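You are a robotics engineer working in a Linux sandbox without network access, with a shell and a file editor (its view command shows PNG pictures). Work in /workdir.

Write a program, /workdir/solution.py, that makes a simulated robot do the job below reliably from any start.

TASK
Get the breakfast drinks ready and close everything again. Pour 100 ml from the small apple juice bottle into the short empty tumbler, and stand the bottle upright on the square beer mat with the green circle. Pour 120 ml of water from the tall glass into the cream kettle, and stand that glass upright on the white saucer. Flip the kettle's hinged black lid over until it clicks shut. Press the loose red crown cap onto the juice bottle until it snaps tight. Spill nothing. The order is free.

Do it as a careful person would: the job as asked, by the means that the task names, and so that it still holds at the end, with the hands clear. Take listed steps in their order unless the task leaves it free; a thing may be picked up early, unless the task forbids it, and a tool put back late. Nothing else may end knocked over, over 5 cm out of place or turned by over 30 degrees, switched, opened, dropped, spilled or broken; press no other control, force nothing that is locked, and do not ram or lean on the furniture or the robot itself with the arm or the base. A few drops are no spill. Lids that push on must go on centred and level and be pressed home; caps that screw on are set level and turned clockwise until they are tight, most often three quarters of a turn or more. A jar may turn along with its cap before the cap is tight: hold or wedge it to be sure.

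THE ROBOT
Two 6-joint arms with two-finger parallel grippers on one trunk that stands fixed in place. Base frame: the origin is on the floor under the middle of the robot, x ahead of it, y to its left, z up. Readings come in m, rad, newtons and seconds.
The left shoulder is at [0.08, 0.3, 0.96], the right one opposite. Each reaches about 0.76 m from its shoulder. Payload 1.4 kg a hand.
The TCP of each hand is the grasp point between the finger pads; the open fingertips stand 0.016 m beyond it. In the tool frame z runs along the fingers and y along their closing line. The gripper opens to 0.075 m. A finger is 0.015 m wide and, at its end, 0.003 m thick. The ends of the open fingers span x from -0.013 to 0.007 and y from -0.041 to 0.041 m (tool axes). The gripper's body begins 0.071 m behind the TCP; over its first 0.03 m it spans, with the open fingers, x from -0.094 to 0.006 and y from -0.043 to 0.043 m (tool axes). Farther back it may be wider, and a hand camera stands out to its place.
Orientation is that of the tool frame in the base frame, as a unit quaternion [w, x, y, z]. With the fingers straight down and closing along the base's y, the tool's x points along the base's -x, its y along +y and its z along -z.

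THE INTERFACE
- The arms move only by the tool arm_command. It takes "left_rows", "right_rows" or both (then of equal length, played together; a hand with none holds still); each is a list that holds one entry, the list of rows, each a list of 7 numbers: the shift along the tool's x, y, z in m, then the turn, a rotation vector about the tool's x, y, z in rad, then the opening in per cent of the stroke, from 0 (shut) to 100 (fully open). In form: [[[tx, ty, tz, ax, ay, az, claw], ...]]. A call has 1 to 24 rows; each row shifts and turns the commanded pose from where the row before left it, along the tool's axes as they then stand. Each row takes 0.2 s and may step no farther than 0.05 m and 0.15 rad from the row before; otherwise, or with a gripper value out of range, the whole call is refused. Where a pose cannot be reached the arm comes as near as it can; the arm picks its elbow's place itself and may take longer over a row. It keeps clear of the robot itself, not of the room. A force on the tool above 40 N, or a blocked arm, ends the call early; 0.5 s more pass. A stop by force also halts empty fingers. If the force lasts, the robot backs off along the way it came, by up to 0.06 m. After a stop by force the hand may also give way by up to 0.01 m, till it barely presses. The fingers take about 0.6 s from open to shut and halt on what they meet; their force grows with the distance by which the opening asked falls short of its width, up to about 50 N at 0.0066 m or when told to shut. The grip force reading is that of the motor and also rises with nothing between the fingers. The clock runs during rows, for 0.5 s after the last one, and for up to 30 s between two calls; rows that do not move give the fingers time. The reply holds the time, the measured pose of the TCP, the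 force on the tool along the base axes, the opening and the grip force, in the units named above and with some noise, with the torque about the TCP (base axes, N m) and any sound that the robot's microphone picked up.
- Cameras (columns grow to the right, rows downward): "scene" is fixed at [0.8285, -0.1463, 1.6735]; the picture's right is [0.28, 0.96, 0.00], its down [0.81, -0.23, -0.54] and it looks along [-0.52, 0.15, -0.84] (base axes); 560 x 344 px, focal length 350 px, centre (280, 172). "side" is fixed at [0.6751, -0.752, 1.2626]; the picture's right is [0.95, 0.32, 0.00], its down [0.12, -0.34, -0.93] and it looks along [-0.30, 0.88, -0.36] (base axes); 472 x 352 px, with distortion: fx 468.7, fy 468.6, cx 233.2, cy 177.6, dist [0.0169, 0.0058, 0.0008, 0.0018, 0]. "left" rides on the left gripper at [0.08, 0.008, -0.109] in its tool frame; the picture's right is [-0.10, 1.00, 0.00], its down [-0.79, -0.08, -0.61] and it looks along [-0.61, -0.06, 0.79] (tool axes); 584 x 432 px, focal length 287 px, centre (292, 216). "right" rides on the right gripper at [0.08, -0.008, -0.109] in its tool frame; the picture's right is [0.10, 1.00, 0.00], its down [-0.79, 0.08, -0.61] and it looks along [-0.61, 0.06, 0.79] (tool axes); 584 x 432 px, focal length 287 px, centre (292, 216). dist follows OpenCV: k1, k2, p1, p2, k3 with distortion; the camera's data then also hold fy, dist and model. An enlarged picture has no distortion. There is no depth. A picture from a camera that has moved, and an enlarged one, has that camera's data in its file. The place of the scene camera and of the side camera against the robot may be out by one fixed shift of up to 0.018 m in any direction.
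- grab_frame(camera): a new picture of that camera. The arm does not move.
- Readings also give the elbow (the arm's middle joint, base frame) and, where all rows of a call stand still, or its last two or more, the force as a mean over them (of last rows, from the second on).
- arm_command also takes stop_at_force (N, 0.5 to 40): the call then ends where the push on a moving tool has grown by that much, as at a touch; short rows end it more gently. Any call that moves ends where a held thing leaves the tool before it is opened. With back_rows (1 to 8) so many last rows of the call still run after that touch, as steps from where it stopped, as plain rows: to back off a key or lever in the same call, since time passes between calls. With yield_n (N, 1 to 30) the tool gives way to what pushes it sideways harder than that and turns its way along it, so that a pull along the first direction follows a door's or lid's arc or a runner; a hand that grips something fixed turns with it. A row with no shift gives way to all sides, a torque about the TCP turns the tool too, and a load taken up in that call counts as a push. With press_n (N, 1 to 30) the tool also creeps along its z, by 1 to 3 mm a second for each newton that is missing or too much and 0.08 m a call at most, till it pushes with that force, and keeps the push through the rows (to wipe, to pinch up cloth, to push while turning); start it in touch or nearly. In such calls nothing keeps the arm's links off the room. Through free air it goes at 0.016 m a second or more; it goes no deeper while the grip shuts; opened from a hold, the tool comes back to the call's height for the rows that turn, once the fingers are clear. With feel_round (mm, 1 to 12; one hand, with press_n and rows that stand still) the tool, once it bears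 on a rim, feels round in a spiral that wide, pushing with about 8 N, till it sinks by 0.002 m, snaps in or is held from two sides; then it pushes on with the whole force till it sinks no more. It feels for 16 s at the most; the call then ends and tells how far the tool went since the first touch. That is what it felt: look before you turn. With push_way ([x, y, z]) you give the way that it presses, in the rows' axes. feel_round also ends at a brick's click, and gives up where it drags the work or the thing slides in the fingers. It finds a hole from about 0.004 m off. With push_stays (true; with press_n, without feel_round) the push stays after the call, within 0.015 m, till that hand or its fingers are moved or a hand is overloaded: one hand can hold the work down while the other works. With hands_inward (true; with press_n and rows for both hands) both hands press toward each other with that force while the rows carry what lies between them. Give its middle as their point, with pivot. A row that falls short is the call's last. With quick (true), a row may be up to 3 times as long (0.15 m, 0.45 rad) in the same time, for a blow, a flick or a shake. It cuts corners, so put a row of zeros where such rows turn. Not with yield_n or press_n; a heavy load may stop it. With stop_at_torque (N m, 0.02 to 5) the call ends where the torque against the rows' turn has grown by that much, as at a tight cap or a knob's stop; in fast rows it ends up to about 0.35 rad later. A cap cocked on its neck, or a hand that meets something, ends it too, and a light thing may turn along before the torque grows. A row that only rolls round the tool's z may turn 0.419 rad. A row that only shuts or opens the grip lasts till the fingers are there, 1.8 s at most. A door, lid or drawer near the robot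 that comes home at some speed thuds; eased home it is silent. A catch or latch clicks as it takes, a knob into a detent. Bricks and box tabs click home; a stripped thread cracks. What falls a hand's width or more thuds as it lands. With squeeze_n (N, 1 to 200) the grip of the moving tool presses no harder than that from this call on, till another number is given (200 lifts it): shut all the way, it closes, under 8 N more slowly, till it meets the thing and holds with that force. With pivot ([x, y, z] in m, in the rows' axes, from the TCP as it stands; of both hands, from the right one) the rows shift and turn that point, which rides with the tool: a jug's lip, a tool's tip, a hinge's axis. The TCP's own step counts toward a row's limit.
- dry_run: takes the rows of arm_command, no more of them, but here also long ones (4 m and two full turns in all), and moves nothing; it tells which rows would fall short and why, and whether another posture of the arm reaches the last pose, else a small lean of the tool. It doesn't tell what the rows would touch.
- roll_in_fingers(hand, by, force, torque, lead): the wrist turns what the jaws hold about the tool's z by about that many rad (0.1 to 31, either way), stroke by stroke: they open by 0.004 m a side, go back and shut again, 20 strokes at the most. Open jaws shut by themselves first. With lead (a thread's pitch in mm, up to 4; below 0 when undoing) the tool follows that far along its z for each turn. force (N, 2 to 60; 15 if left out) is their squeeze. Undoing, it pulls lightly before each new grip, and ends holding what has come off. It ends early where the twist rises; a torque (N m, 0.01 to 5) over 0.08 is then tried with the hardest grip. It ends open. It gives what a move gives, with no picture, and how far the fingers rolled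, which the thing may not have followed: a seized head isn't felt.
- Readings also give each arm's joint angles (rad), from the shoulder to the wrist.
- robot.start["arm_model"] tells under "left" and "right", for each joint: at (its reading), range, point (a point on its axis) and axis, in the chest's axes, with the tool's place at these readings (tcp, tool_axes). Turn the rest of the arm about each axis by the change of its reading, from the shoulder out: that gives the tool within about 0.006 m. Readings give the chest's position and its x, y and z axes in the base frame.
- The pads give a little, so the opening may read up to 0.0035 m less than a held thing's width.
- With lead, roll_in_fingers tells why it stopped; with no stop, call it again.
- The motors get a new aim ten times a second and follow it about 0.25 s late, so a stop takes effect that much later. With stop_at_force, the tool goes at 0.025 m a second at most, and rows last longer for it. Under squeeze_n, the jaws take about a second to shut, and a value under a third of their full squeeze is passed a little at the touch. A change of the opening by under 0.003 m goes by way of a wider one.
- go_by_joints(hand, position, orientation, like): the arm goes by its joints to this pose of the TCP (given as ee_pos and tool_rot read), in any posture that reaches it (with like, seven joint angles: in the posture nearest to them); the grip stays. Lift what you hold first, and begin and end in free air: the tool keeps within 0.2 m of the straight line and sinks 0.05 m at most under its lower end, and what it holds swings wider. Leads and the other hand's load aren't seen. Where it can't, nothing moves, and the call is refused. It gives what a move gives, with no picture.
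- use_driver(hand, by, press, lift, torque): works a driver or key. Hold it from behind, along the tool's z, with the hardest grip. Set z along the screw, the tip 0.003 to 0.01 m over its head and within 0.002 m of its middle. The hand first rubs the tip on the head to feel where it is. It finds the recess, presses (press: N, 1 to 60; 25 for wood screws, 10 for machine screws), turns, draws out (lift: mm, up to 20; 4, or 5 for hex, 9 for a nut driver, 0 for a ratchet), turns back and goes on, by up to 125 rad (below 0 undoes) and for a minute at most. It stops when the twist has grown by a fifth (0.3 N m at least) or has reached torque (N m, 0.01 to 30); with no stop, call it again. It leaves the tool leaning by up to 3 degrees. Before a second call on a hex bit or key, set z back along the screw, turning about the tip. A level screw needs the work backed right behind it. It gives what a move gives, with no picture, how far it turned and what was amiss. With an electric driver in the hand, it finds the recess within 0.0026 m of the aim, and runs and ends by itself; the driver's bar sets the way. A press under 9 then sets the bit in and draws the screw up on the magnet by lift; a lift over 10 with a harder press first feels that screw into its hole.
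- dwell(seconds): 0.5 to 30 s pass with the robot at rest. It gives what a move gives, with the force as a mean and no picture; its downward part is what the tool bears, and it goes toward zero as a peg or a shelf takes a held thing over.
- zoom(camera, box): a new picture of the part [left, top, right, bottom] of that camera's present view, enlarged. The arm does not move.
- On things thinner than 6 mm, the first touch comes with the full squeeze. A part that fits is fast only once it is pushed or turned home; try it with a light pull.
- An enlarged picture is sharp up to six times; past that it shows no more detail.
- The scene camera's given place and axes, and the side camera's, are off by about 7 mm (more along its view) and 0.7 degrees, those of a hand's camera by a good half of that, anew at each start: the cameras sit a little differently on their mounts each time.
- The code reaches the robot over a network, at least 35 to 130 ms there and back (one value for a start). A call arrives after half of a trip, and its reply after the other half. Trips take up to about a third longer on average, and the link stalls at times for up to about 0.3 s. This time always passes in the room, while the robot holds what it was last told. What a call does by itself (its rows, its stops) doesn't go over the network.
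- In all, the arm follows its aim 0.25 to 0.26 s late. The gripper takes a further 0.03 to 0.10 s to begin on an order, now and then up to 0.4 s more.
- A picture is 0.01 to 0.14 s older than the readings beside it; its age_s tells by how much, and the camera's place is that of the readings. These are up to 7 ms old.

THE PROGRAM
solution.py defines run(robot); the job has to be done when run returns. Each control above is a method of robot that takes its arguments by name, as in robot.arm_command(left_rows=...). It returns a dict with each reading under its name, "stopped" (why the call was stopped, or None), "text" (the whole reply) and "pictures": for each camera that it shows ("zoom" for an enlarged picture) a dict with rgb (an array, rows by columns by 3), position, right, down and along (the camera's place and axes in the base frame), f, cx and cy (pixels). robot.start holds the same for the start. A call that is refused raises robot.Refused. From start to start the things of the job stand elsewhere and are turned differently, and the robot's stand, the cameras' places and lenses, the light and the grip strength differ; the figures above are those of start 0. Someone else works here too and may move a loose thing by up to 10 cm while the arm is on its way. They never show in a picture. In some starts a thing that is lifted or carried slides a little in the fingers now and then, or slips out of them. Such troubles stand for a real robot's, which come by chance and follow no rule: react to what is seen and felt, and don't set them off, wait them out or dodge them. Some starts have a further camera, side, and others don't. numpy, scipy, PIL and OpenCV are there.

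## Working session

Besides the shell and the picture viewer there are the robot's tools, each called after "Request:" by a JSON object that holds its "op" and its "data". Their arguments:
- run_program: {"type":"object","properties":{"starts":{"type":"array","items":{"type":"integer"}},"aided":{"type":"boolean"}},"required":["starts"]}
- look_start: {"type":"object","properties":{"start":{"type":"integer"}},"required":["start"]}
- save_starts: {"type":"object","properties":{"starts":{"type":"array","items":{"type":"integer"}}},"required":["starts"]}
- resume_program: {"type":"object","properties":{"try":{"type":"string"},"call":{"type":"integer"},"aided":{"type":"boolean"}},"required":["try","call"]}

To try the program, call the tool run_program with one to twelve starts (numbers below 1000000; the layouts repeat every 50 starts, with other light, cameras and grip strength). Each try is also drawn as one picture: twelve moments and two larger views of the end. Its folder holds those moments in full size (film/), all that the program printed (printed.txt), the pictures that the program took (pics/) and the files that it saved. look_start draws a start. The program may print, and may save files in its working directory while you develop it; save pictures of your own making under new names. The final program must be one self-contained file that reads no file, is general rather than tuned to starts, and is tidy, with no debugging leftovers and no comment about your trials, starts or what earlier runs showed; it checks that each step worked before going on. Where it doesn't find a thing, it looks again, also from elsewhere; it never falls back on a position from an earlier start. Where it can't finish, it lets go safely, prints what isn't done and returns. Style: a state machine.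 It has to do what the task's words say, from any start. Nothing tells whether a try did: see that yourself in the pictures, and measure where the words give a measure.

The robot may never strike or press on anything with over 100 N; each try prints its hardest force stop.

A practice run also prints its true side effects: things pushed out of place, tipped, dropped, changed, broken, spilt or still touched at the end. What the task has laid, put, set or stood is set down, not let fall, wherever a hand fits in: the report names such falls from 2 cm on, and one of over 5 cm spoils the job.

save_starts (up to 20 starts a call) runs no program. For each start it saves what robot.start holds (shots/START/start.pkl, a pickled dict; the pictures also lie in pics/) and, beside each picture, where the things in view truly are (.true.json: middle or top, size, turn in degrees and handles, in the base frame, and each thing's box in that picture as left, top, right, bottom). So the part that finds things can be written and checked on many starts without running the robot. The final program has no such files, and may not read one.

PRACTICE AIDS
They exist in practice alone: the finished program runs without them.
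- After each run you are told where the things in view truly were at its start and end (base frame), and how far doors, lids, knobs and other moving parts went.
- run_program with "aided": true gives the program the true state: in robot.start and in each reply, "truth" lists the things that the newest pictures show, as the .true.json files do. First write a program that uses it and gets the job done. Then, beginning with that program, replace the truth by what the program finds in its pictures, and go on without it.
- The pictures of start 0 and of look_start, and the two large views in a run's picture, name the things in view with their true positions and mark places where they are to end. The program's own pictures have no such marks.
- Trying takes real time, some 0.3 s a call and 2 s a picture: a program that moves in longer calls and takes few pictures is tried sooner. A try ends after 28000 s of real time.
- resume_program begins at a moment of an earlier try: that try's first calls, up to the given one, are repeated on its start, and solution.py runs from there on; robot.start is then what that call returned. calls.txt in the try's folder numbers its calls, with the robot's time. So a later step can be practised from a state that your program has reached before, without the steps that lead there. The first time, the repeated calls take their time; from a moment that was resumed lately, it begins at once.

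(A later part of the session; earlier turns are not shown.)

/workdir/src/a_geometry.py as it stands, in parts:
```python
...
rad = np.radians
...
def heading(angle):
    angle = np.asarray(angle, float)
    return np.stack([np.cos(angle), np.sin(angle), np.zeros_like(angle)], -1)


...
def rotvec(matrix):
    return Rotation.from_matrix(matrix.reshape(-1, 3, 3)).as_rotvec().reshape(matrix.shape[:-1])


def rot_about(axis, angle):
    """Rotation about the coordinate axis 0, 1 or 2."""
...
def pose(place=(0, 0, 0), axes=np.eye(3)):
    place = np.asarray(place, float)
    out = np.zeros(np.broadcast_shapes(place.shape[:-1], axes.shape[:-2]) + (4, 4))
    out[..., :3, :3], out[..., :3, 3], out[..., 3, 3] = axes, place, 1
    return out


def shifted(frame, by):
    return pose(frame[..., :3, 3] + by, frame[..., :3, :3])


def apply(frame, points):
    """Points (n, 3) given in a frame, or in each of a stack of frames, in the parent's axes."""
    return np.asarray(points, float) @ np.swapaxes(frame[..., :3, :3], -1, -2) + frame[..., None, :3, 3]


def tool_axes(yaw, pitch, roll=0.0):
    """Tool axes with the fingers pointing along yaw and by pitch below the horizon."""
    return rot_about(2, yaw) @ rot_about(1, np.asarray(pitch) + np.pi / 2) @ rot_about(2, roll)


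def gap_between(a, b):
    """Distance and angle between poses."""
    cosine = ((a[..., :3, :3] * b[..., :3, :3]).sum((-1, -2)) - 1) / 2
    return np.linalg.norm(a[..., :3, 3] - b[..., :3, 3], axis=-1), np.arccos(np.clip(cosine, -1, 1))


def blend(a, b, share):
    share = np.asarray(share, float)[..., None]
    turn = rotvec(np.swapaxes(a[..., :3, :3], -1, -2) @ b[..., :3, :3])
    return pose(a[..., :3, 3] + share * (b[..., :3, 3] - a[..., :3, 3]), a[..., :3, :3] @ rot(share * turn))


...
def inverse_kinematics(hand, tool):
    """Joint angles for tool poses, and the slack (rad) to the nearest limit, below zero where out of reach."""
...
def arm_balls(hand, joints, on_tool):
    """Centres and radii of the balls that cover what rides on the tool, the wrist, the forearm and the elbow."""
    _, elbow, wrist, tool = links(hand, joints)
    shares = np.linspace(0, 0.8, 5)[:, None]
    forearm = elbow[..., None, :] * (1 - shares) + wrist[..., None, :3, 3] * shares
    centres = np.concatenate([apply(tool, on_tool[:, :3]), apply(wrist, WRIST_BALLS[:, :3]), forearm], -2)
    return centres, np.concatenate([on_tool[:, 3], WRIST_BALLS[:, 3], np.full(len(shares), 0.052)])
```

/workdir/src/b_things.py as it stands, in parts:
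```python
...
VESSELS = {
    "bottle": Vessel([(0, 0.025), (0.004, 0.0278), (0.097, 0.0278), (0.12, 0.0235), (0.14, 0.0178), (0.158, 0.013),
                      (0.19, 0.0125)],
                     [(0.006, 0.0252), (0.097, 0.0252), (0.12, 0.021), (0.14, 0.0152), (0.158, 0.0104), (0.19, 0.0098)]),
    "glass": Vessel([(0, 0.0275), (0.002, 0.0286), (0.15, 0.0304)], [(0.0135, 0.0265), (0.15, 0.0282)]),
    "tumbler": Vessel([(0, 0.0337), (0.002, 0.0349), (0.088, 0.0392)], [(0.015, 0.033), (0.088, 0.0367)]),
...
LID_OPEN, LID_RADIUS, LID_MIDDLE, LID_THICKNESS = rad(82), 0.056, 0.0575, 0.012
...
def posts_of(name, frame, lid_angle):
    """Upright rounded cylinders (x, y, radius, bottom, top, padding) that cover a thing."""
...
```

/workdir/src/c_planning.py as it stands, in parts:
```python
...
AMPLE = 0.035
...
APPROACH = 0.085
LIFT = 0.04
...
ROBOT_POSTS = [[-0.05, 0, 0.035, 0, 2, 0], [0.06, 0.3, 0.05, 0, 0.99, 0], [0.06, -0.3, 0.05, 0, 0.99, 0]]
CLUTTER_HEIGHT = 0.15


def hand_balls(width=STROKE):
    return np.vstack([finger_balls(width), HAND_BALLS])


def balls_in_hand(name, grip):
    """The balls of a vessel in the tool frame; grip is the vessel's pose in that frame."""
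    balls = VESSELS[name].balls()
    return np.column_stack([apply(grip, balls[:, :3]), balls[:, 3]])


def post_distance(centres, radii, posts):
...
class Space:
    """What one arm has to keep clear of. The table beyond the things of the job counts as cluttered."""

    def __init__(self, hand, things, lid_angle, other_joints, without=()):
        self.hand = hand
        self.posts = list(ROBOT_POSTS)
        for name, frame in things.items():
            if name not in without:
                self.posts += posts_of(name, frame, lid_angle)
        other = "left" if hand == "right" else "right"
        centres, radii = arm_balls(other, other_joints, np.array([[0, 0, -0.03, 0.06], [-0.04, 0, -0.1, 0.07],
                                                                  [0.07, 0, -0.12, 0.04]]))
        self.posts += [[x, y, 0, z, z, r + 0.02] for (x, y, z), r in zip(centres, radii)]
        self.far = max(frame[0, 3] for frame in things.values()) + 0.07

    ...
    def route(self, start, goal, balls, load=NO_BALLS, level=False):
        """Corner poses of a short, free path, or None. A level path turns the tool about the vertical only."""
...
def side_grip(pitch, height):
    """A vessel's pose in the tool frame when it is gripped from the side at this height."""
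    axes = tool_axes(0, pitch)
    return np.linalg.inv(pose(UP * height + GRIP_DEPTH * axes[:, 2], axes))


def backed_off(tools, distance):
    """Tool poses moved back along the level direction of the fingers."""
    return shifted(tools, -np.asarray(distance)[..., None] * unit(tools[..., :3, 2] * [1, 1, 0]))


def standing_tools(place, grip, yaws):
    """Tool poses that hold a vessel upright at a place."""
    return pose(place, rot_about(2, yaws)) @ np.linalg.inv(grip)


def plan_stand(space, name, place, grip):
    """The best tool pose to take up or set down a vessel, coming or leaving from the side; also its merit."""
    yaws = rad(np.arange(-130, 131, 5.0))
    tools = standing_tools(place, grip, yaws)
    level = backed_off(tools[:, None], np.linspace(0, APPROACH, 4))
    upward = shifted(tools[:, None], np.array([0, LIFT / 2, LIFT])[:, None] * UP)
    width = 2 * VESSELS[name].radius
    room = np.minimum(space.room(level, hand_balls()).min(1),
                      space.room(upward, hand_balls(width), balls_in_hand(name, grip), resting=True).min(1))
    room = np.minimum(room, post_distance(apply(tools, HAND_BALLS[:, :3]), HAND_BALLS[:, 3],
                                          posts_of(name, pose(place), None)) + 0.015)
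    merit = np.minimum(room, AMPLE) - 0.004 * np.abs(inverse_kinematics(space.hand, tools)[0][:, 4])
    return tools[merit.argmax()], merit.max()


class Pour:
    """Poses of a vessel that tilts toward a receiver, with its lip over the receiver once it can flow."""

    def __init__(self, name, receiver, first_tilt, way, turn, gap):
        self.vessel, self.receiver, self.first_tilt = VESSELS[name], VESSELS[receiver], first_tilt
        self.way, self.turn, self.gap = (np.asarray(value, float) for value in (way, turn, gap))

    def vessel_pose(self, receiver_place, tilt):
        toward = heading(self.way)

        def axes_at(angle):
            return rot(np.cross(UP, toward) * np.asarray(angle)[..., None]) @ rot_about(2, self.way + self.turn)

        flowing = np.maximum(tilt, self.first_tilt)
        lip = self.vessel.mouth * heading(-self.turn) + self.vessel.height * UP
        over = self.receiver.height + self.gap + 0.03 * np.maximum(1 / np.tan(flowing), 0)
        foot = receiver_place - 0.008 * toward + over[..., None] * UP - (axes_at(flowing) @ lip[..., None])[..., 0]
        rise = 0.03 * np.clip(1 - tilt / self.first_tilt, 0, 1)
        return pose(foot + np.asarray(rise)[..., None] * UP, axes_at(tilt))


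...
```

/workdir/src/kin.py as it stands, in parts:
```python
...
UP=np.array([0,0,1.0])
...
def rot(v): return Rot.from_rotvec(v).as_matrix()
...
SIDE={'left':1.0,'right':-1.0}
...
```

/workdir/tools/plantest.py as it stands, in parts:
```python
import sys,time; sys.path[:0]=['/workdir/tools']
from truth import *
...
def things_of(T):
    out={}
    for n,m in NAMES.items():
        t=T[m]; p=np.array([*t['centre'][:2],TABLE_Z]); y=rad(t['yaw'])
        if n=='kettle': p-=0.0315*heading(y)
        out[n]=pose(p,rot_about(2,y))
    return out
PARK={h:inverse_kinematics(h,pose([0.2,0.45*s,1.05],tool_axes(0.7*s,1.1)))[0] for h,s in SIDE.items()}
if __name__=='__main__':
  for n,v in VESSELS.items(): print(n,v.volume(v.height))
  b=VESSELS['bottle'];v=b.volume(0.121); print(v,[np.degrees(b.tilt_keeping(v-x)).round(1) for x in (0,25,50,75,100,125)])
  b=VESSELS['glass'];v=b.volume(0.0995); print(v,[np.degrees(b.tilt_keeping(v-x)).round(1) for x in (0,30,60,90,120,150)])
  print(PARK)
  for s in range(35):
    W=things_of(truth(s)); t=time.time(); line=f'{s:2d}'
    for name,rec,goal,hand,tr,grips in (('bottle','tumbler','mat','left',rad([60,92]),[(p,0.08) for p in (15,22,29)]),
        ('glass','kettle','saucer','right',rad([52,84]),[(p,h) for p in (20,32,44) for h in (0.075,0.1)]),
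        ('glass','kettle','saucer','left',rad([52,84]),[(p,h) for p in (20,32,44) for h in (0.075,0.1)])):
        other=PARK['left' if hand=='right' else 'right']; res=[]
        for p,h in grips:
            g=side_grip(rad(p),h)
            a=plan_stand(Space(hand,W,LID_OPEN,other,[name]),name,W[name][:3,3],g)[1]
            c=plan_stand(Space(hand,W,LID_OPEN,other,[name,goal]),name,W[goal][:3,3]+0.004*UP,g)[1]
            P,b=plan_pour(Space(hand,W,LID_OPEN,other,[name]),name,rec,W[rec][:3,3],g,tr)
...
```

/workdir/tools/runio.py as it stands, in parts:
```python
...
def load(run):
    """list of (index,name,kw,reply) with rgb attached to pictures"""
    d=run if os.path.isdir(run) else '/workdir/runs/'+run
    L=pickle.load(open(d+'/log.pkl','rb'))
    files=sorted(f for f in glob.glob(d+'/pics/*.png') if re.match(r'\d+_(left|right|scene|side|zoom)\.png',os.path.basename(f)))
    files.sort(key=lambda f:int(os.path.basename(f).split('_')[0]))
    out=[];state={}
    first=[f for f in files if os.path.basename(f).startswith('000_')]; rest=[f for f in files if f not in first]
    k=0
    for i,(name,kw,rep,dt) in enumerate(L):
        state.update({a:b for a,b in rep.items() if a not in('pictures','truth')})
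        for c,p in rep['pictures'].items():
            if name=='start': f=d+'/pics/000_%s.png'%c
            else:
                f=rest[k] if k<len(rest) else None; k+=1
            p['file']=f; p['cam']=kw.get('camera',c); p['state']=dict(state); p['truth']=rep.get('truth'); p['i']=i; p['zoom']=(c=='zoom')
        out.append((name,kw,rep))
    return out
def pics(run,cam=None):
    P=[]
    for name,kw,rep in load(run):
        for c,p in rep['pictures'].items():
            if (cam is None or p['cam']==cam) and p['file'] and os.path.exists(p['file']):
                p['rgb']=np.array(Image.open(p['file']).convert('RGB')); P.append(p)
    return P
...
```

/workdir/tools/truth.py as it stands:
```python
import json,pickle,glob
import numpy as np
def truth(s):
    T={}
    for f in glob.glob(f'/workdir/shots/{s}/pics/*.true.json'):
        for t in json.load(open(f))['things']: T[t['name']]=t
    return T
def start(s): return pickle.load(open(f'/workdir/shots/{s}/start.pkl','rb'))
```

```bash
cd /workdir; python3 - <<'E'
s=open('src/c_planning.py').read()
i=s.index('def backed_off')
s=s[:i]+'''def standing_tools(place, grip, yaws):
    """Tool poses that hold a vessel upright at a place."""
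    return pose(place, rot_about(2, yaws)) @ np.linalg.inv(grip)


def plan_stand(space, name, place, grip):
    """The best tool pose at a standing vessel, the shift to where the open hand is clear of it, and the merit."""
    vessel = VESSELS[name]
    yaws, slopes = (grid.ravel() for grid in np.meshgrid(rad(np.arange(-130, 131, 5.0)), [0.3, 0.8, 1.6, 4.0]))
    tools = standing_tools(place, grip, yaws)
    over_top = place[2] + vessel.height + 0.045 - tools[:, 2, 3]
    aways = (UP * slopes[:, None] - heading(yaws)) * np.minimum(APPROACH, over_top / slopes)[:, None]
    outward = shifted(tools[:, None], np.linspace(0, 1, 5)[:, None] * aways[:, None])
    upward = shifted(tools[:, None], np.array([0, LIFT / 2, LIFT])[:, None] * UP)
    room = np.minimum.reduce([
        space.room(outward, hand_balls()).min(1),
        space.room(upward, hand_balls(2 * vessel.radius), balls_in_hand(name, grip), resting=True).min(1),
        post_distance(apply(outward, HAND_BALLS[:, :3]), HAND_BALLS[:, 3], posts_of(name, pose(place), None)).min(1) + 0.012])
    wrist_yaw = inverse_kinematics(space.hand, tools)[0][:, 4]
    merit = np.minimum(room, AMPLE) - 0.003 * np.abs(wrist_yaw) - 0.001 * np.abs(slopes - 0.8)
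    best = merit.argmax()
    return tools[best], aways[best], merit[best]


def search(merit_of, low, high, count=1500):
    """The best parameters between two bounds, by sampling and narrowing in; also their merit."""
    rng = np.random.default_rng(0)
    low, high = np.array(low, float), np.array(high, float)
    samples = rng.uniform(low, high, (count, len(low)))
    for spread in (0.08, 0.04, 0.02):
        best = samples[np.argsort(-merit_of(samples))[:12]]
        samples = np.vstack([best, np.repeat(best, 20, 0) + rng.normal(0, spread, (240, len(low))) * (high - low)])
        samples = np.clip(samples, low, high)
    merits = merit_of(samples)
    return samples[merits.argmax()], merits.max()


class Pour:
    """Poses of a vessel that tilts toward a receiver, with its lip over the receiver once it can flow.

    way: the direction of the tilt; turn: the hand's yaw from it; gap: the lip's height over the rim; short, aside:
    the lip's place from the middle of the opening; unwind: how far the hand yaws back as the vessel comes upright.
    """

    def __init__(self, name, receiver, first_tilt, choice):
        self.vessel, self.receiver, self.first_tilt = VESSELS[name], VESSELS[receiver], first_tilt
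        self.way, self.turn, self.gap, self.short, self.aside, self.unwind = np.moveaxis(choice, -1, 0)

    def vessel_pose(self, receiver_place, tilt):
        toward, across = heading(self.way), heading(self.way + np.pi / 2)

        def axes_at(angle, spin):
            return rot(across * np.asarray(angle)[..., None]) @ rot_about(2, self.way + self.turn + spin)

        flowing = np.maximum(tilt, self.first_tilt)
        lip = self.vessel.mouth * heading(-self.turn) + self.vessel.height * UP
        over = self.receiver.height + self.gap + 0.03 * np.maximum(1 / np.tan(flowing), 0)
        aim = receiver_place - self.short[..., None] * toward + self.aside[..., None] * across + over[..., None] * UP
        foot = aim - (axes_at(flowing, 0) @ lip[..., None])[..., 0]
        upright = np.asarray(np.clip(1 - tilt / self.first_tilt, 0, 1))
        return pose(foot + 0.05 * np.sqrt(upright)[..., None] * UP, axes_at(tilt, self.unwind * upright))


def plan_pour(space, name, receiver, place, grip, tilt_range):
    """The best way to pour from a held vessel into the receiver at a place; also its merit."""
    first, last = tilt_range
    tilts = np.array([0, first / 3, 2 * first / 3, first, (first + last) / 2, last])
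    balls, load = hand_balls(2 * VESSELS[name].radius), balls_in_hand(name, grip)
    leeway = VESSELS[receiver].bores[-1] - 0.03

    def merit_of(choices):
        tools = Pour(name, receiver, first, choices[:, None]).vessel_pose(place, tilts) @ np.linalg.inv(grip)
        joints, slack = inverse_kinematics(space.hand, tools)
        good = (slack.min(1) > 0) & (np.abs(np.diff(joints, axis=1)).max((1, 2)) < 1.2)
        room = np.full(len(choices), -0.2)
        room[good] = space.room(tools[good], balls, load).min(1)
        _, turn, gap, short, aside, unwind = choices.T
        return (np.minimum(room + 0.005, AMPLE) - 0.25 * (gap - 0.02) - 0.15 * np.hypot(short - 0.006, aside)
                - 0.01 * np.cos(turn) ** 2 - 0.003 * np.abs(joints[:, -1, 4]) - 0.003 * np.abs(unwind))

    choice, merit = search(merit_of, [-np.pi, rad(-130), 0.015, 0.005, -leeway / 2, -0.8],
                           [np.pi, rad(130), 0.07, leeway, leeway / 2, 0.8], 2500)
    return Pour(name, receiver, first, choice), merit


def plan_transfer(things, lid_angle, parked, name, receiver, stand, tilt_range):
    """The hand and the side grip that serve best to take, pour and set down a vessel; also the merit."""
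    options = []
    for hand in SIDE:
        free = Space(hand, things, lid_angle, parked, [name])
        at_stand = Space(hand, things, lid_angle, parked, [name, stand])
        for pitch, height in GRIPS[name]:
            grip = side_grip(rad(pitch), height)
            ends = [plan_stand(free, name, things[name][:3, 3], grip)[2],
                    plan_stand(at_stand, name, things[stand][:3, 3] + 0.004 * UP, grip)[2]]
            options.append((ends, hand, grip, free))
    best = (-np.inf, None, None)
    for ends, hand, grip, free in sorted(options, key=lambda option: -min(option[0]))[:7]:
        if 0.8 * min(ends) + 0.2 * AMPLE > best[0]:
            merits = ends + [plan_pour(free, name, receiver, things[receiver][:3, 3], grip, tilt_range)[1]]
            merit = 0.8 * min(merits) + 0.2 * np.mean(merits)
            if merit > best[0]:
                best = (merit, hand, grip, merits)
    return best
'''
s=s.replace('''CLUTTER_HEIGHT = 0.15
''','''CLUTTER_HEIGHT = 0.15
GRIPS = {"bottle": [(15, 0.084), (21, 0.082), (27, 0.084), (32, 0.088)],
         "glass": [(20, 0.08), (27, 0.08), (15, 0.095), (25, 0.095), (35, 0.1), (45, 0.11)]}
''').replace('other_joints, without','parked, without').replace('arm_balls(other, other_joints,','arm_balls(other, parked[other],')
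open('src/c_planning.py','w').write(s)
s=open('tools/plantest.py').read()
s=s[:s.index("if __name__")]+'''
if __name__=='__main__':
  J={'bottle':('tumbler','mat',rad([69,92])),'glass':('kettle','saucer',rad([54,83]))}
  for s in range(int(sys.argv[1]),35,2):
    W=things_of(truth(s)); t=time.time(); best=None
    for order in (('bottle','glass'),('glass','bottle')):
        V=dict(W); line='';ms=[]
        for name in order:
            m,hand,g,ms3=plan_transfer(V,LID_OPEN,PARK,name,*J[name]); ms.append(m)
            P,_=plan_pour(Space(hand,V,LID_OPEN,PARK,[name]),name,J[name][0],V[J[name][0]][:3,3],g,J[name][2])
            V[name]=V[J[name][1]]; gi=np.linalg.inv(g)
            line+=f' | {name[0]}{hand[0]} {np.round(np.array(ms3)*1e3).astype(int)} p{np.degrees(np.arcsin(-gi[2,2])):.0f} h{gi[2,3]*1e3:.0f} w{np.degrees(P.way):.0f} t{np.degrees(P.turn):.0f} g{P.gap*1e3:.0f} s{P.short*1e3:.0f},{P.aside*1e3:.0f} u{P.unwind:.1f}'
        if best is None or min(ms)+.2*sum(ms)>best[0]: best=(min(ms)+.2*sum(ms),line)
    print(f'{s:2d}',best[1],round(time.time()-t,1))
'''
open('tools/plantest.py','w').write(s)
E
export OMP_NUM_THREADS=1; (python3 tools/plantest.py 0 >/tmp/a.txt & python3 tools/plantest.py 1 >/tmp/b.txt; wait); sort -n /tmp/a.txt /tmp/b.txt
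```

```text
 0  | gr [30 27 -3] p15 h94 w-154 t85 g26 s27,-2 u0.8 | br [25 25 23] p21 h80 w138 t-58 g48 s5,1 u-0.1 11.3
 1  | gl [28 30 23] p15 h94 w47 t-80 g53 s19,10 u-0.2 | bl [24 23 24] p21 h80 w73 t-50 g43 s6,-0 u0.0 11.3
 2  | gr [30 30 24] p15 h94 w120 t-82 g53 s12,2 u-0.5 | bl [25 22 25] p21 h80 w114 t-51 g43 s5,-0 u-0.1 11.6
 3  | bl [25 23 24] p21 h80 w-89 t65 g56 s6,1 u0.0 | gr [ 30  27 -14] p15 h94 w149 t-81 g19 s22,-8 u-0.4 12.3
 4  | gl [29 30 22] p15 h94 w-120 t77 g54 s15,-10 u0.4 | bl [25 25 21] p21 h80 w-71 t78 g65 s6,-0 u0.0 11.2
 5  | gr [30 28  6] p15 h94 w126 t-89 g46 s27,3 u-0.3 | bl [25 25 24] p21 h80 w-87 t50 g41 s6,0 u-0.0 11.7
 6  | bl [25 24 23] p21 h80 w-84 t71 g59 s6,-2 u-0.0 | gr [30 29 17] p15 h94 w128 t-76 g49 s17,6 u-0.7 12.7
 7  | bl [20 21 23] p15 h83 w-85 t74 g58 s6,0 u0.0 | gr [ 30  28 -15] p15 h94 w105 t-84 g15 s14,1 u0.1 10.8
 8  | bl [25 24 24] p21 h80 w-88 t51 g42 s6,0 u0.0 | gr [30 29 24] p15 h94 w121 t-80 g56 s16,0 u-0.1 12.7
 9  | gr [30 30 21] p15 h94 w-48 t78 g54 s14,1 u0.1 | bl [25 25 23] p21 h80 w74 t-61 g52 s5,-1 u-0.0 11.1
10  | gl [28 30 22] p15 h94 w39 t-81 g55 s13,7 u0.2 | bl [25 22 24] p21 h80 w93 t-52 g43 s5,-0 u0.0 14.4
11  | gl [29 29 23] p15 h94 w29 t-81 g53 s15,7 u-0.0 | bl [25 23 24] p21 h80 w-91 t52 g44 s6,0 u0.1 10.7
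12  | bl [25 18 24] p21 h80 w103 t-50 g43 s5,-0 u-0.0 | gr [30 27 22] p15 h94 w-65 t74 g54 s19,-3 u-0.0 13.0
13  | gr [29 30 23] p15 h94 w-58 t82 g55 s7,-7 u0.0 | bl [25 19 23] p21 h80 w-87 t52 g43 s6,0 u0.0 14.3
14  | bl [25 23 25] p21 h80 w-113 t56 g46 s6,1 u0.0 | gl [30 30 22] p15 h94 w54 t-84 g52 s18,8 u-0.1 13.3
15  | bl [24 23 24] p21 h80 w-87 t50 g42 s6,0 u0.1 | gr [30 28 23] p15 h94 w-66 t77 g52 s11,-3 u0.3 9.6
16  | bl [25 22 24] p21 h80 w-93 t52 g44 s6,0 u0.0 | gr [ 26  28 -15] p15 h94 w153 t-93 g18 s17,-1 u-0.7 12.8
17  | bl [22 23 22] p21 h80 w-77 t67 g57 s7,-0 u0.2 | gr [30 28 22] p15 h94 w-66 t80 g54 s8,-10 u0.2 12.8
18  | bl [25 24 23] p21 h80 w74 t-61 g52 s5,-1 u-0.0 | gr [ 30  27 -16] p15 h94 w122 t-88 g15 s6,-1 u-0.1 10.5
19  | bl [25 18 24] p21 h80 w-87 t49 g41 s6,1 u0.0 | gl [30 30 23] p15 h94 w41 t-83 g55 s14,7 u-0.0 10.8
20  | bl [24 21 24] p21 h80 w-97 t51 g43 s6,1 u0.0 | gl [29 30 17] p15 h94 w-114 t70 g49 s26,-8 u0.3 8.4
21  | gr [19 28 23] p15 h94 w-46 t79 g53 s13,2 u0.1 | bl [25 24 23] p21 h80 w-79 t55 g46 s7,1 u0.0 11.9
22  | gl [30 30 23] p15 h94 w45 t-81 g53 s20,10 u0.1 | bl [25 22 24] p21 h80 w-94 t48 g40 s6,1 u0.1 12.7
23  | gr [ 29  24 -10] p15 h94 w145 t-85 g15 s26,-1 u-0.7 | br [25 25 23] p21 h80 w-41 t55 g46 s6,1 u0.1 10.7
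24  | gl [28 30 20] p15 h94 w61 t-84 g52 s19,12 u-0.5 | br [23 25 21] p21 h80 w-20 t63 g55 s6,0 u0.5 11.9
25  | gr [30 28 23] p15 h94 w-56 t79 g55 s6,-7 u0.0 | br [23 25 22] p21 h80 w-40 t54 g45 s7,-2 u0.4 12.1
26  | bl [25 23 24] p21 h80 w-87 t50 g41 s6,0 u-0.0 | gr [ 24  23 -19] p45 h106 w-63 t79 g27 s10,10 u0.7 7.3
27  | gr [29 24 12] p15 h94 w141 t-80 g53 s25,1 u-0.7 | bl [25 22 24] p21 h80 w74 t-52 g44 s6,0 u-0.0 10.5
28  | bl [25 23 24] p21 h80 w-94 t53 g45 s5,-1 u-0.0 | gr [30 28 24] p15 h94 w-83 t78 g53 s22,-1 u0.0 10.1
29  | bl [16 23 24] p21 h80 w98 t-52 g43 s6,-0 u-0.1 | gl [ 30  30 -19] p15 h94 w-118 t76 g15 s18,-10 u0.4 8.9
30  | gl [30 30 24] p15 h94 w33 t-81 g53 s9,4 u0.0 | bl [25 22 24] p21 h80 w-94 t48 g40 s6,1 u0.1 12.2
31  | bl [24 24 24] p21 h80 w92 t-48 g40 s6,1 u0.0 | gr [28 30  4] p15 h94 w180 t-85 g35 s23,14 u-0.8 12.5
32  | bl [19 23 24] p21 h80 w-104 t47 g41 s6,1 u0.1 | gr [30 28 22] p15 h94 w-111 t78 g53 s11,-8 u0.4 13.8
33  | bl [25 23 24] p21 h80 w-84 t49 g41 s7,-0 u0.0 | gr [30 28 20] p15 h94 w-77 t81 g49 s18,-3 u0.3 8.7
34  | gl [ 30  30 -18] p15 h94 w-122 t97 g16 s15,-10 u0.1 | bl [ 1 21 27] p15 h83 w103 t-57 g39 s7,-1 u-0.0 12.6
```

```bash
cd /workdir; cat > /tmp/t.py <<'E'
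import sys; sys.path[:0]=['/workdir/tools']
from plantest import *
import plantest
src=open('/workdir/src/c_planning.py').read().replace('rad(130), 0.07, leeway','rad(130), 0.19, leeway').replace('0.25 * (gap','0.12 * (gap').replace('0.8], 2500','0.8], 8000')
exec(src)
for s in [0,3,7,16,18,23,26,29,31,34,5,27][int(sys.argv[1])::2]:
    W=things_of(truth(s)); W['bottle']=W['mat']
    for hand in SIDE:
      for p,h in ((20,0.08),(10,0.11),(35,0.1)):
        g=side_grip(rad(p),h); sp=Space(hand,W,LID_OPEN,PARK,['glass'])
        P,m=plan_pour(sp,'glass','kettle',W['kettle'][:3,3],g,rad([54,83]))
        tools=P.vessel_pose(W['kettle'][:3,3],rad(np.array([0,18,36,54,68,83])))@np.linalg.inv(g)
        r=sp.room(tools,hand_balls(.06),balls_in_hand('glass',g))
        if m>-0.005: print(s,hand,p,h,f'm{m*1e3:.0f} w{np.degrees(P.way):.0f} t{np.degrees(P.turn):.0f} g{P.gap*1e3:.0f} s{P.short*1e3:.0f},{P.aside*1e3:.0f} u{P.unwind:.1f}',(r*1e3).round())
E
export OMP_NUM_THREADS=1; (python3 /tmp/t.py 0 >/tmp/a.txt & python3 /tmp/t.py 1 >/tmp/b.txt; wait); sort -n /tmp/a.txt /tmp/b.txt
```

```text
0 right 10 0.11 m16 w114 t-81 g162 s5,-6 u-0.0 [ 74. 100. 100.  39.  34.  30.]
0 right 20 0.08 m17 w115 t-83 g162 s6,-2 u-0.2 [ 57. 100.  90.  31.  33.  31.]
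0 right 35 0.1 m12 w77 t-76 g165 s11,4 u-0.1 [45. 53. 77. 38. 36. 31.]
3 left 10 0.11 m14 w-111 t72 g147 s12,-11 u0.3 [32. 40. 47. 39. 37. 30.]
3 right 10 0.11 m16 w110 t-65 g146 s11,-2 u-0.2 [ 74. 100. 100.  39.  37.  31.]
3 right 20 0.08 m15 w109 t-86 g164 s7,-4 u-0.0 [31. 98. 93. 32. 34. 30.]
5 right 10 0.11 m18 w106 t-71 g136 s10,5 u-0.2 [ 31.  72. 100.  55.  45.  32.]
5 right 20 0.08 m15 w89 t-73 g151 s12,5 u-0.1 [70. 71. 95. 53. 45. 31.]
7 right 10 0.11 m16 w101 t-70 g152 s8,0 u-0.3 [ 71. 100.  94.  37.  34.  31.]
7 right 20 0.08 m14 w-64 t78 g169 s7,-1 u0.3 [36. 73. 82. 33. 36. 35.]
16 left 10 0.11 m14 w-100 t70 g146 s20,-13 u-0.0 [83. 46. 39. 35. 33. 31.]
16 right 10 0.11 m16 w110 t-63 g145 s7,0 u-0.3 [56. 70. 91. 38. 36. 33.]
16 right 20 0.08 m14 w104 t-74 g159 s11,0 u-0.4 [36. 75. 93. 40. 39. 32.]
18 right 10 0.11 m13 w-43 t76 g158 s18,-9 u-0.0 [100.  73.  69.  35.  32.  31.]
18 right 20 0.08 m7 w-43 t74 g155 s23,-6 u0.4 [29. 37. 40. 26. 30. 28.]
23 right 10 0.11 m16 w96 t-78 g163 s6,-3 u0.0 [ 40.  80. 100.  43.  39.  34.]
23 right 20 0.08 m15 w91 t-80 g160 s7,-4 u0.0 [43. 75. 92. 31. 33. 30.]
26 right 10 0.11 m17 w105 t-69 g149 s7,-0 u-0.3 [100. 100. 100.  39.  37.  31.]
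26 right 20 0.08 m16 w104 t-75 g158 s7,-3 u-0.2 [ 44. 100.  95.  38.  39.  31.]
26 right 35 0.1 m8 w-54 t72 g157 s16,-3 u0.1 [51. 28. 34. 29. 27. 26.]
27 right 10 0.11 m18 w117 t-64 g127 s8,-2 u-0.6 [ 81. 100. 100.  56.  46.  30.]
27 right 20 0.08 m16 w107 t-80 g154 s9,-3 u-0.3 [ 42. 100. 100.  56.  46.  32.]
29 right 10 0.11 m17 w110 t-63 g145 s7,0 u-0.3 [ 50.  85. 100.  40.  38.  34.]
29 right 20 0.08 m15 w101 t-86 g165 s8,-5 u-0.1 [ 46. 100.  94.  33.  36.  31.]
31 left 10 0.11 m16 w-117 t73 g153 s8,-3 u0.1 [52. 43. 56. 44. 41. 33.]
31 left 20 0.08 m11 w-107 t75 g154 s22,0 u0.3 [42. 34. 33. 46. 41. 29.]
31 right 10 0.11 m17 w114 t-60 g137 s15,4 u0.0 [46. 92. 99. 38. 36. 31.]
31 right 20 0.08 m17 w117 t-87 g167 s7,0 u-0.0 [ 90. 100.  98.  38.  40.  31.]
31 right 35 0.1 m13 w85 t-72 g160 s10,6 u0.0 [59. 54. 82. 38. 35. 31.]
34 right 10 0.11 m16 w-53 t77 g162 s6,-0 u0.0 [89. 80. 68. 36. 32. 31.]
34 right 20 0.08 m14 w91 t-78 g161 s16,-4 u0.0 [37. 36. 66. 34. 36. 33.]
```

```bash
cd /workdir; sed -i 's/rad(130), 0.07, leeway/rad(130), 0.18, leeway/; s/0.25 \* (gap/0.12 * (gap/; s/0.8\], 2500/0.8], 5000/; s/(15, 0.095), (25/(10, 0.11), (15, 0.095), (25/' src/c_planning.py
cat > src/dev.py <<'E'


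import pickle,time
LOG=[]
OUT=open('out.txt','w')
np.set_printoptions(precision=4,suppress=True,linewidth=200)
def say(*a): print('[%d]'%(len(LOG)-1),*a,file=OUT,flush=True)
class Rec:
    def __init__(s,robot): s.r=robot; s.start=robot.start; s.Refused=robot.Refused; s.T={}; s.log('start',{},robot.start,0)
    def log(s,name,kw,rep,dt):
        e={k:v for k,v in rep.items() if k!='pictures'}
        e['pictures']={c:{k:v for k,v in p.items() if k!='rgb'} for c,p in rep.get('pictures',{}).items()}
        for t in rep.get('truth') or []: s.T[t['name']]=t
        LOG.append((name,kw,e,dt))
        with open('log.pkl','ab') as f: pickle.dump(LOG[-1],f)
        extra=[l for l in rep['text'].split('\n') if not l.startswith(('left','right','chest','time','taken')) and 'its own' not in l]
        if extra or rep.get('stopped'): say('   REPLY',name,rep.get('stopped'),extra)
    def __getattr__(s,name):
        def f(**kw):
            t=time.time(); rep=getattr(s.r,name)(**kw); s.log(name,kw,rep,time.time()-t); return rep
        return f
NAMES={'bottle':'apple juice bottle','tumbler':'whisky tumbler','mat':'beer mat','cap':'crown cap','glass':'highball glass','kettle':'kettle','saucer':'left saucer'}
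def things_of(T):
    out={}
    for n,m in NAMES.items():
        if m not in T: continue
        t=T[m]; p=np.array([*t['centre'][:2],t['foot_top_z'][0]]); y=rad(t['yaw'])
        if n=='kettle': p-=0.0315*heading(y)
        out[n]=pose(p,rot_about(2,y))
    return out
E
python3 - <<'E'
s=open('/workdir/tools/runio.py').read()
s=s.replace("    L=pickle.load(open(d+'/log.pkl','rb'))\n","""    L=[];fh=open(d+'/log.pkl','rb')
    while True:
        try: e=pickle.load(fh)
        except Exception: break
        L+=e if isinstance(e,list) else [e]
""")
open('/workdir/tools/runio.py','w').write(s)
E
cat > src/exp_arm.py <<'E'

class Arm:
    def __init__(self, robot, hand):
        self.robot, self.hand = robot, hand
        self.take(robot.start)
        self.aim, self.claw, self.trim = self.reading, 100.0, np.zeros(6)
    def take(self, reply):
        w, x, y, z = reply[self.hand + "_tool_rot"]
        self.reading = pose(reply[self.hand + "_ee_pos"], Rotation.from_quat([x, y, z, w]).as_matrix())
        self.width, self.reply = reply[self.hand + "_width"], reply
    def send(self, poses, **options):
        rows = []
        for target in poses:
            step = np.linalg.inv(self.aim) @ target
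            rows.append([*map(float, step[:3, 3]), *map(float, rotvec(step[:3, :3])), float(self.claw)])
            self.aim = target
        reply = self.robot.arm_command(**{self.hand + "_rows": [rows]}, **options)
        self.take(reply)
        if reply["stopped"]: self.aim = self.reading
        return reply
    def follow(self, path, speed=0.2, spin=0.6, **options):
        path = np.array(path); self.goal=path[-1]
        path = pose(path[:, :3, 3] + self.trim[:3], rot(self.trim[3:]) @ path[:, :3, :3])
        path = np.concatenate([[self.aim], path])
        distance, angle = gap_between(path[:-1], path[1:])
        marks = np.r_[0, np.cumsum(np.maximum(distance / speed, angle / spin) / 0.2 + 1e-6)]
        calls = int(np.ceil(marks[-1] / 21))
        length = marks[-1] / calls
        count = int(np.ceil(length)) + (2 if length > 1.5 else 0)
        ease = np.minimum(1, np.minimum(np.arange(1, count + 1), np.arange(count, 0, -1)) / 3)
        for call in range(calls):
            at = np.interp(length * (call + np.cumsum(ease) / ease.sum()), marks, np.arange(len(path)))
            index = np.minimum(at.astype(int), len(path) - 2)
            reply = self.send(blend(path[index], path[index + 1], at - index), **options)
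            if reply["stopped"]: break
        return reply
    def error(self):
        return np.r_[self.goal[:3, 3] - self.reading[:3, 3], rotvec(self.goal[:3, :3] @ self.reading[:3, :3].T)]
    def settle(self, within=0.002, tries=4):
        for k in range(tries):
            e = self.error()
            say('    settle',(e[:3]*1e3).round(1),np.degrees(e[3:]).round(1))
            if np.linalg.norm(e[:3]) < within and np.linalg.norm(e[3:]) < 0.012: break
            self.trim += 0.8*e
            self.follow([self.goal])
    def grip(self, claw, **options):
        self.claw = claw
        return self.send([self.aim] * 4, **options)
class Eyes:
    def __init__(s,robot): s.r=robot; s.pics=dict(robot.start['pictures'])
    def grab(s,cam): s.pics[cam]=s.r.grab_frame(camera=cam)['pictures'][cam]
    def zoom(s,cam,c,radius):
        p=s.pics[cam]; H,W=p['rgb'].shape[:2]
        d=np.array(c)-p['position']; z=d@p['along']; u=p['cx']+p['f']*(d@p['right'])/z; v=p['cy']+p['f']*(d@p['down'])/z
        r=p['f']/z*radius
        b=[int(np.clip(u-r,0,W)),int(np.clip(v-r,0,H)),int(np.clip(u+r,0,W)),int(np.clip(v+r,0,H))]
        try: s.r.zoom(camera=cam,box=b)
        except s.r.Refused as e: say('refused',e)
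PARKP={h:pose([0.2,0.45*s,1.05],tool_axes(0.7*s,1.1)) for h,s in SIDE.items()}
PARK={h:inverse_kinematics(h,PARKP[h])[0] for h in SIDE}
E
cat > src/exp4.py <<'E'
def run(robot):
    robot=Rec(robot); A={h:Arm(robot,h) for h in SIDE}; E=Eyes(robot)
    for h in SIDE: A[h].follow([shifted(A[h].aim,[-0.08,0,0.1]),PARKP[h]])
    E.grab('scene')
    W=things_of(robot.T)
    J={'bottle':('tumbler','mat',rad([69,92])),'glass':('kettle','saucer',rad([54,83]))}
    for name in ('bottle','glass'):
        rec,stand,tr=J[name]; V=VESSELS[name]
        m,h,g,ms=plan_transfer(W,LID_OPEN,PARK,name,rec,stand,tr); a=A[h]; say(name,h,m,ms)
        def tell(what):
            t=robot.T[NAMES[name]]; say(what,'true',t['centre'],t['tilt'],'model',apply(a.reading@g,[[0,0,V.height/2]])[0].round(3),'w',a.width,a.reply[h+'_finger_force'],a.reply[h+'_contact_force'])
        sp=Space(h,W,LID_OPEN,PARK,[name]); full=Space(h,W,LID_OPEN,PARK)
        tool,away,m=plan_stand(sp,name,W[name][:3,3],g)
        E.zoom('scene',W[name][:3,3]+UP*V.height/2,0.1)
        a.trim[:]=0; a.follow(full.route(a.aim,shifted(tool,away),hand_balls())); a.settle(); E.grab(h)
        a.follow([shifted(tool,away*0.45)],speed=0.08); a.settle(); E.grab(h)
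        a.follow([tool],speed=0.06); a.settle(); E.grab(h); tell('before')
        a.grip(0); tell('gripped'); E.grab(h)
        a.follow([shifted(tool,LIFT*UP)],speed=0.06); tell('lifted'); a.settle(); tell('lifted');E.grab(h)
        P,m=plan_pour(sp,name,rec,W[rec][:3,3],g,tr); say('pour',m,np.degrees([P.way,P.turn]),P.gap,P.short)
        gi=np.linalg.inv(g); at=lambda t:P.vessel_pose(W[rec][:3,3],rad(t))@gi
        hb,ld=hand_balls(2*V.radius),balls_in_hand(name,g)
        a.follow(sp.route(a.goal,at(0.),hb,ld,level=True),speed=0.12,spin=0.4); a.settle(); tell('ready')
        t0=np.degrees(tr[0])
        a.follow([at(t) for t in np.linspace(0,t0,12)],speed=0.08,spin=0.3); a.settle(); tell('tilted')
        E.grab(h)
        for t in t0+np.arange(1,8)*(2.5 if name=='bottle' else 3.5):
            a.follow([at(t)],speed=0.03,spin=0.06); tell('tilt %.1f read %.1f'%(t,np.degrees(np.arccos((a.reading@g)[2,2]))))
            E.zoom('side',W[rec][:3,3]+UP*(0.08 if name=='bottle' else 0.26),0.1 if name=='bottle' else 0.15)
            a.take(robot.dwell(seconds=2))
            if name=='bottle': E.zoom('scene',W[rec][:3,3]+UP*0.05,0.07)
        E.grab(h)
        a.follow([at(u) for u in np.linspace(t,0,14)],speed=0.08,spin=0.3); tell('back')
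        E.zoom('scene',(a.reading@g)[:3,3]+UP*V.height/2,0.1); E.grab(h)
        sp2=Space(h,W,LID_OPEN,PARK,[name,stand])
        tool,away,m=plan_stand(sp2,name,W[stand][:3,3]+0.004*UP,g)
        a.follow(sp.route(a.goal,shifted(tool,LIFT*UP),hb,ld,level=True),speed=0.12,spin=0.4); a.settle(); tell('over'); E.grab(h)
        for dz in (0.02,0.012,0.008,0.004,0,-0.004,-0.008,-0.012):
            a.follow([shifted(tool,dz*UP)],speed=0.04); tell('down %g %s'%(dz,(a.error()[:3]*1e3).round(1)))
        a.follow([shifted(tool,-0.002*UP)],speed=0.04)
        a.grip(100); tell('open')
        a.follow([shifted(tool,away)],speed=0.06); tell('away')
        W=things_of(robot.T)
        a.trim[:]=0; a.follow(Space(h,W,LID_OPEN,PARK).route(a.goal,PARKP[h],hand_balls()))
        E.zoom('scene',W[name][:3,3]+UP*V.height/2,0.1); E.zoom('scene',W[rec][:3,3]+UP*0.05,0.07 if name=='bottle' else 0.2)
E
cat src/a_geometry.py src/b_things.py src/c_planning.py src/dev.py src/exp_arm.py src/exp4.py > solution.py
```

```text
(no output)
```

Request:
{"op": "run_program", "data": {"starts": [8,7,10], "aided": true}}

```text
start 8: the program ran to its end; ended at 236 s after 156 calls; force stops 0; side effects: spilled 16 ml or g; something was spilt; picture: runs/007_start8/film.png
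truly, at the start (base frame, m): apple juice bottle middle [0.673, 0.133, 0.841], turned -159.0 degrees; whisky tumbler middle [0.628, 0.272, 0.79], turned 112.0 degrees; beer mat middle [0.421, 0.262, 0.747], turned 117.0 degrees; highball glass middle [0.395, -0.008, 0.821], turned 30.0 degrees; kettle middle [0.595, -0.08, 0.844], turned 90.0 degrees; left saucer middle [0.431, -0.208, 0.753], turned -103.0 degrees; kettle lid middle [0.594, -0.058, 1.002], turned to 81.8 degrees (shut 0.0, open 82.0); crown cap middle [0.4, 0.11, 0.75], turned 90.0 degrees; kettle switch middle [0.691, -0.055, 0.768], turned to 0.0 degrees (shut 0.0, open 14.0)
truly, at the end (base frame, m): apple juice bottle middle [0.429, 0.265, 0.843], turned -156.0 degrees; whisky tumbler middle [0.627, 0.272, 0.79], turned 112.0 degrees; beer mat middle [0.421, 0.262, 0.747], turned 117.0 degrees; highball glass middle [0.437, -0.204, 0.827], turned 20.0 degrees; kettle middle [0.595, -0.08, 0.844], turned 90.0 degrees; left saucer middle [0.431, -0.208, 0.753], turned -103.0 degrees; kettle lid middle [0.594, -0.058, 1.002], turned to 81.8 degrees (shut 0.0, open 82.0)
truly, parts that move: kettle lid turns from 0 (shut) to 82 (open) degrees: 81.8 at the start, 81.8 to 81.8 on the way, 81.8 at the end; kettle switch turns from 0 (shut) to 14 (open) degrees: 0 at the start, 0 to 0 on the way, 0 at the end

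start 7: the program ran to its end; ended at 219 s after 160 calls; force stops 0; side effects: spilled 28 ml or g; something was spilt; picture: runs/007_start7/film.png
truly, at the start (base frame, m): apple juice bottle middle [0.581, 0.233, 0.841], turned 47.0 degrees; whisky tumbler middle [0.777, 0.165, 0.79], turned 159.0 degrees; beer mat middle [0.382, 0.214, 0.747], turned 30.0 degrees; highball glass middle [0.515, 0.091, 0.821], turned 120.0 degrees; kettle middle [0.591, -0.15, 0.844], turned -174.0 degrees; left saucer middle [0.366, -0.145, 0.753], turned -170.0 degrees; kettle lid middle [0.569, -0.153, 1.002], turned to 81.8 degrees (shut 0.0, open 82.0); crown cap middle [0.4, 0.11, 0.75], turned 90.0 degrees; kettle switch middle [0.557, -0.056, 0.768], turned to 0.0 degrees (shut 0.0, open 14.0)
truly, at the end (base frame, m): apple juice bottle middle [0.386, 0.21, 0.843], turned 2.0 degrees; whisky tumbler middle [0.777, 0.165, 0.79], turned 159.0 degrees; beer mat middle [0.385, 0.213, 0.747], turned 30.0 degrees; highball glass middle [0.372, -0.142, 0.828], turned 146.0 degrees; kettle middle [0.591, -0.15, 0.844], turned -174.0 degrees; left saucer middle [0.366, -0.145, 0.753], turned -170.0 degrees; kettle lid middle [0.569, -0.153, 1.002], turned to 81.8 degrees (shut 0.0, open 82.0)
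truly, parts that move: kettle lid turns from 0 (shut) to 82 (open) degrees: 81.8 at the start, 81.8 to 81.8 on the way, 81.8 at the end; kettle switch turns from 0 (shut) to 14 (open) degrees: 0 at the start, 0 to 0 on the way, 0 at the end

start 10: the program ran to its end; ended at 217 s after 160 calls; force stops 0; side effects: spilled 26 ml or g; something was spilt; picture: runs/007_start10/film.png
truly, at the start (base frame, m): apple juice bottle middle [0.501, 0.098, 0.841], turned 13.0 degrees; whisky tumbler middle [0.545, 0.238, 0.79], turned 32.0 degrees; beer mat middle [0.347, 0.276, 0.747], turned -132.0 degrees; highball glass middle [0.291, 0.014, 0.821], turned -136.0 degrees; kettle middle [0.61, -0.106, 0.844], turned 1.0 degrees; left saucer middle [0.373, -0.167, 0.753], turned 25.0 degrees; kettle lid middle [0.632, -0.105, 1.002], turned to 81.8 degrees (shut 0.0, open 82.0); crown cap middle [0.3, 0.11, 0.75], turned 90.0 degrees; kettle switch middle [0.636, -0.202, 0.768], turned to 0.0 degrees (shut 0.0, open 14.0); table menu middle [0.77, 0.19, 0.816], turned -90.0 degrees
truly, at the end (base frame, m): apple juice bottle middle [0.366, 0.28, 0.843], turned 37.0 degrees; whisky tumbler middle [0.545, 0.238, 0.79], turned 32.0 degrees; beer mat middle [0.347, 0.276, 0.747], turned -131.0 degrees; highball glass middle [0.369, -0.179, 0.829], turned -117.0 degrees; kettle middle [0.61, -0.106, 0.844], turned 1.0 degrees; left saucer middle [0.373, -0.167, 0.753], turned 25.0 degrees; kettle lid middle [0.632, -0.105, 1.002], turned to 81.8 degrees (shut 0.0, open 82.0)
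truly, parts that move: kettle lid turns from 0 (shut) to 82 (open) degrees: 81.8 at the start, 81.8 to 81.8 on the way, 81.8 at the end; kettle switch turns from 0 (shut) to 14 (open) degrees: 0 at the start, 0 to 0 on the way, 0 at the end
```

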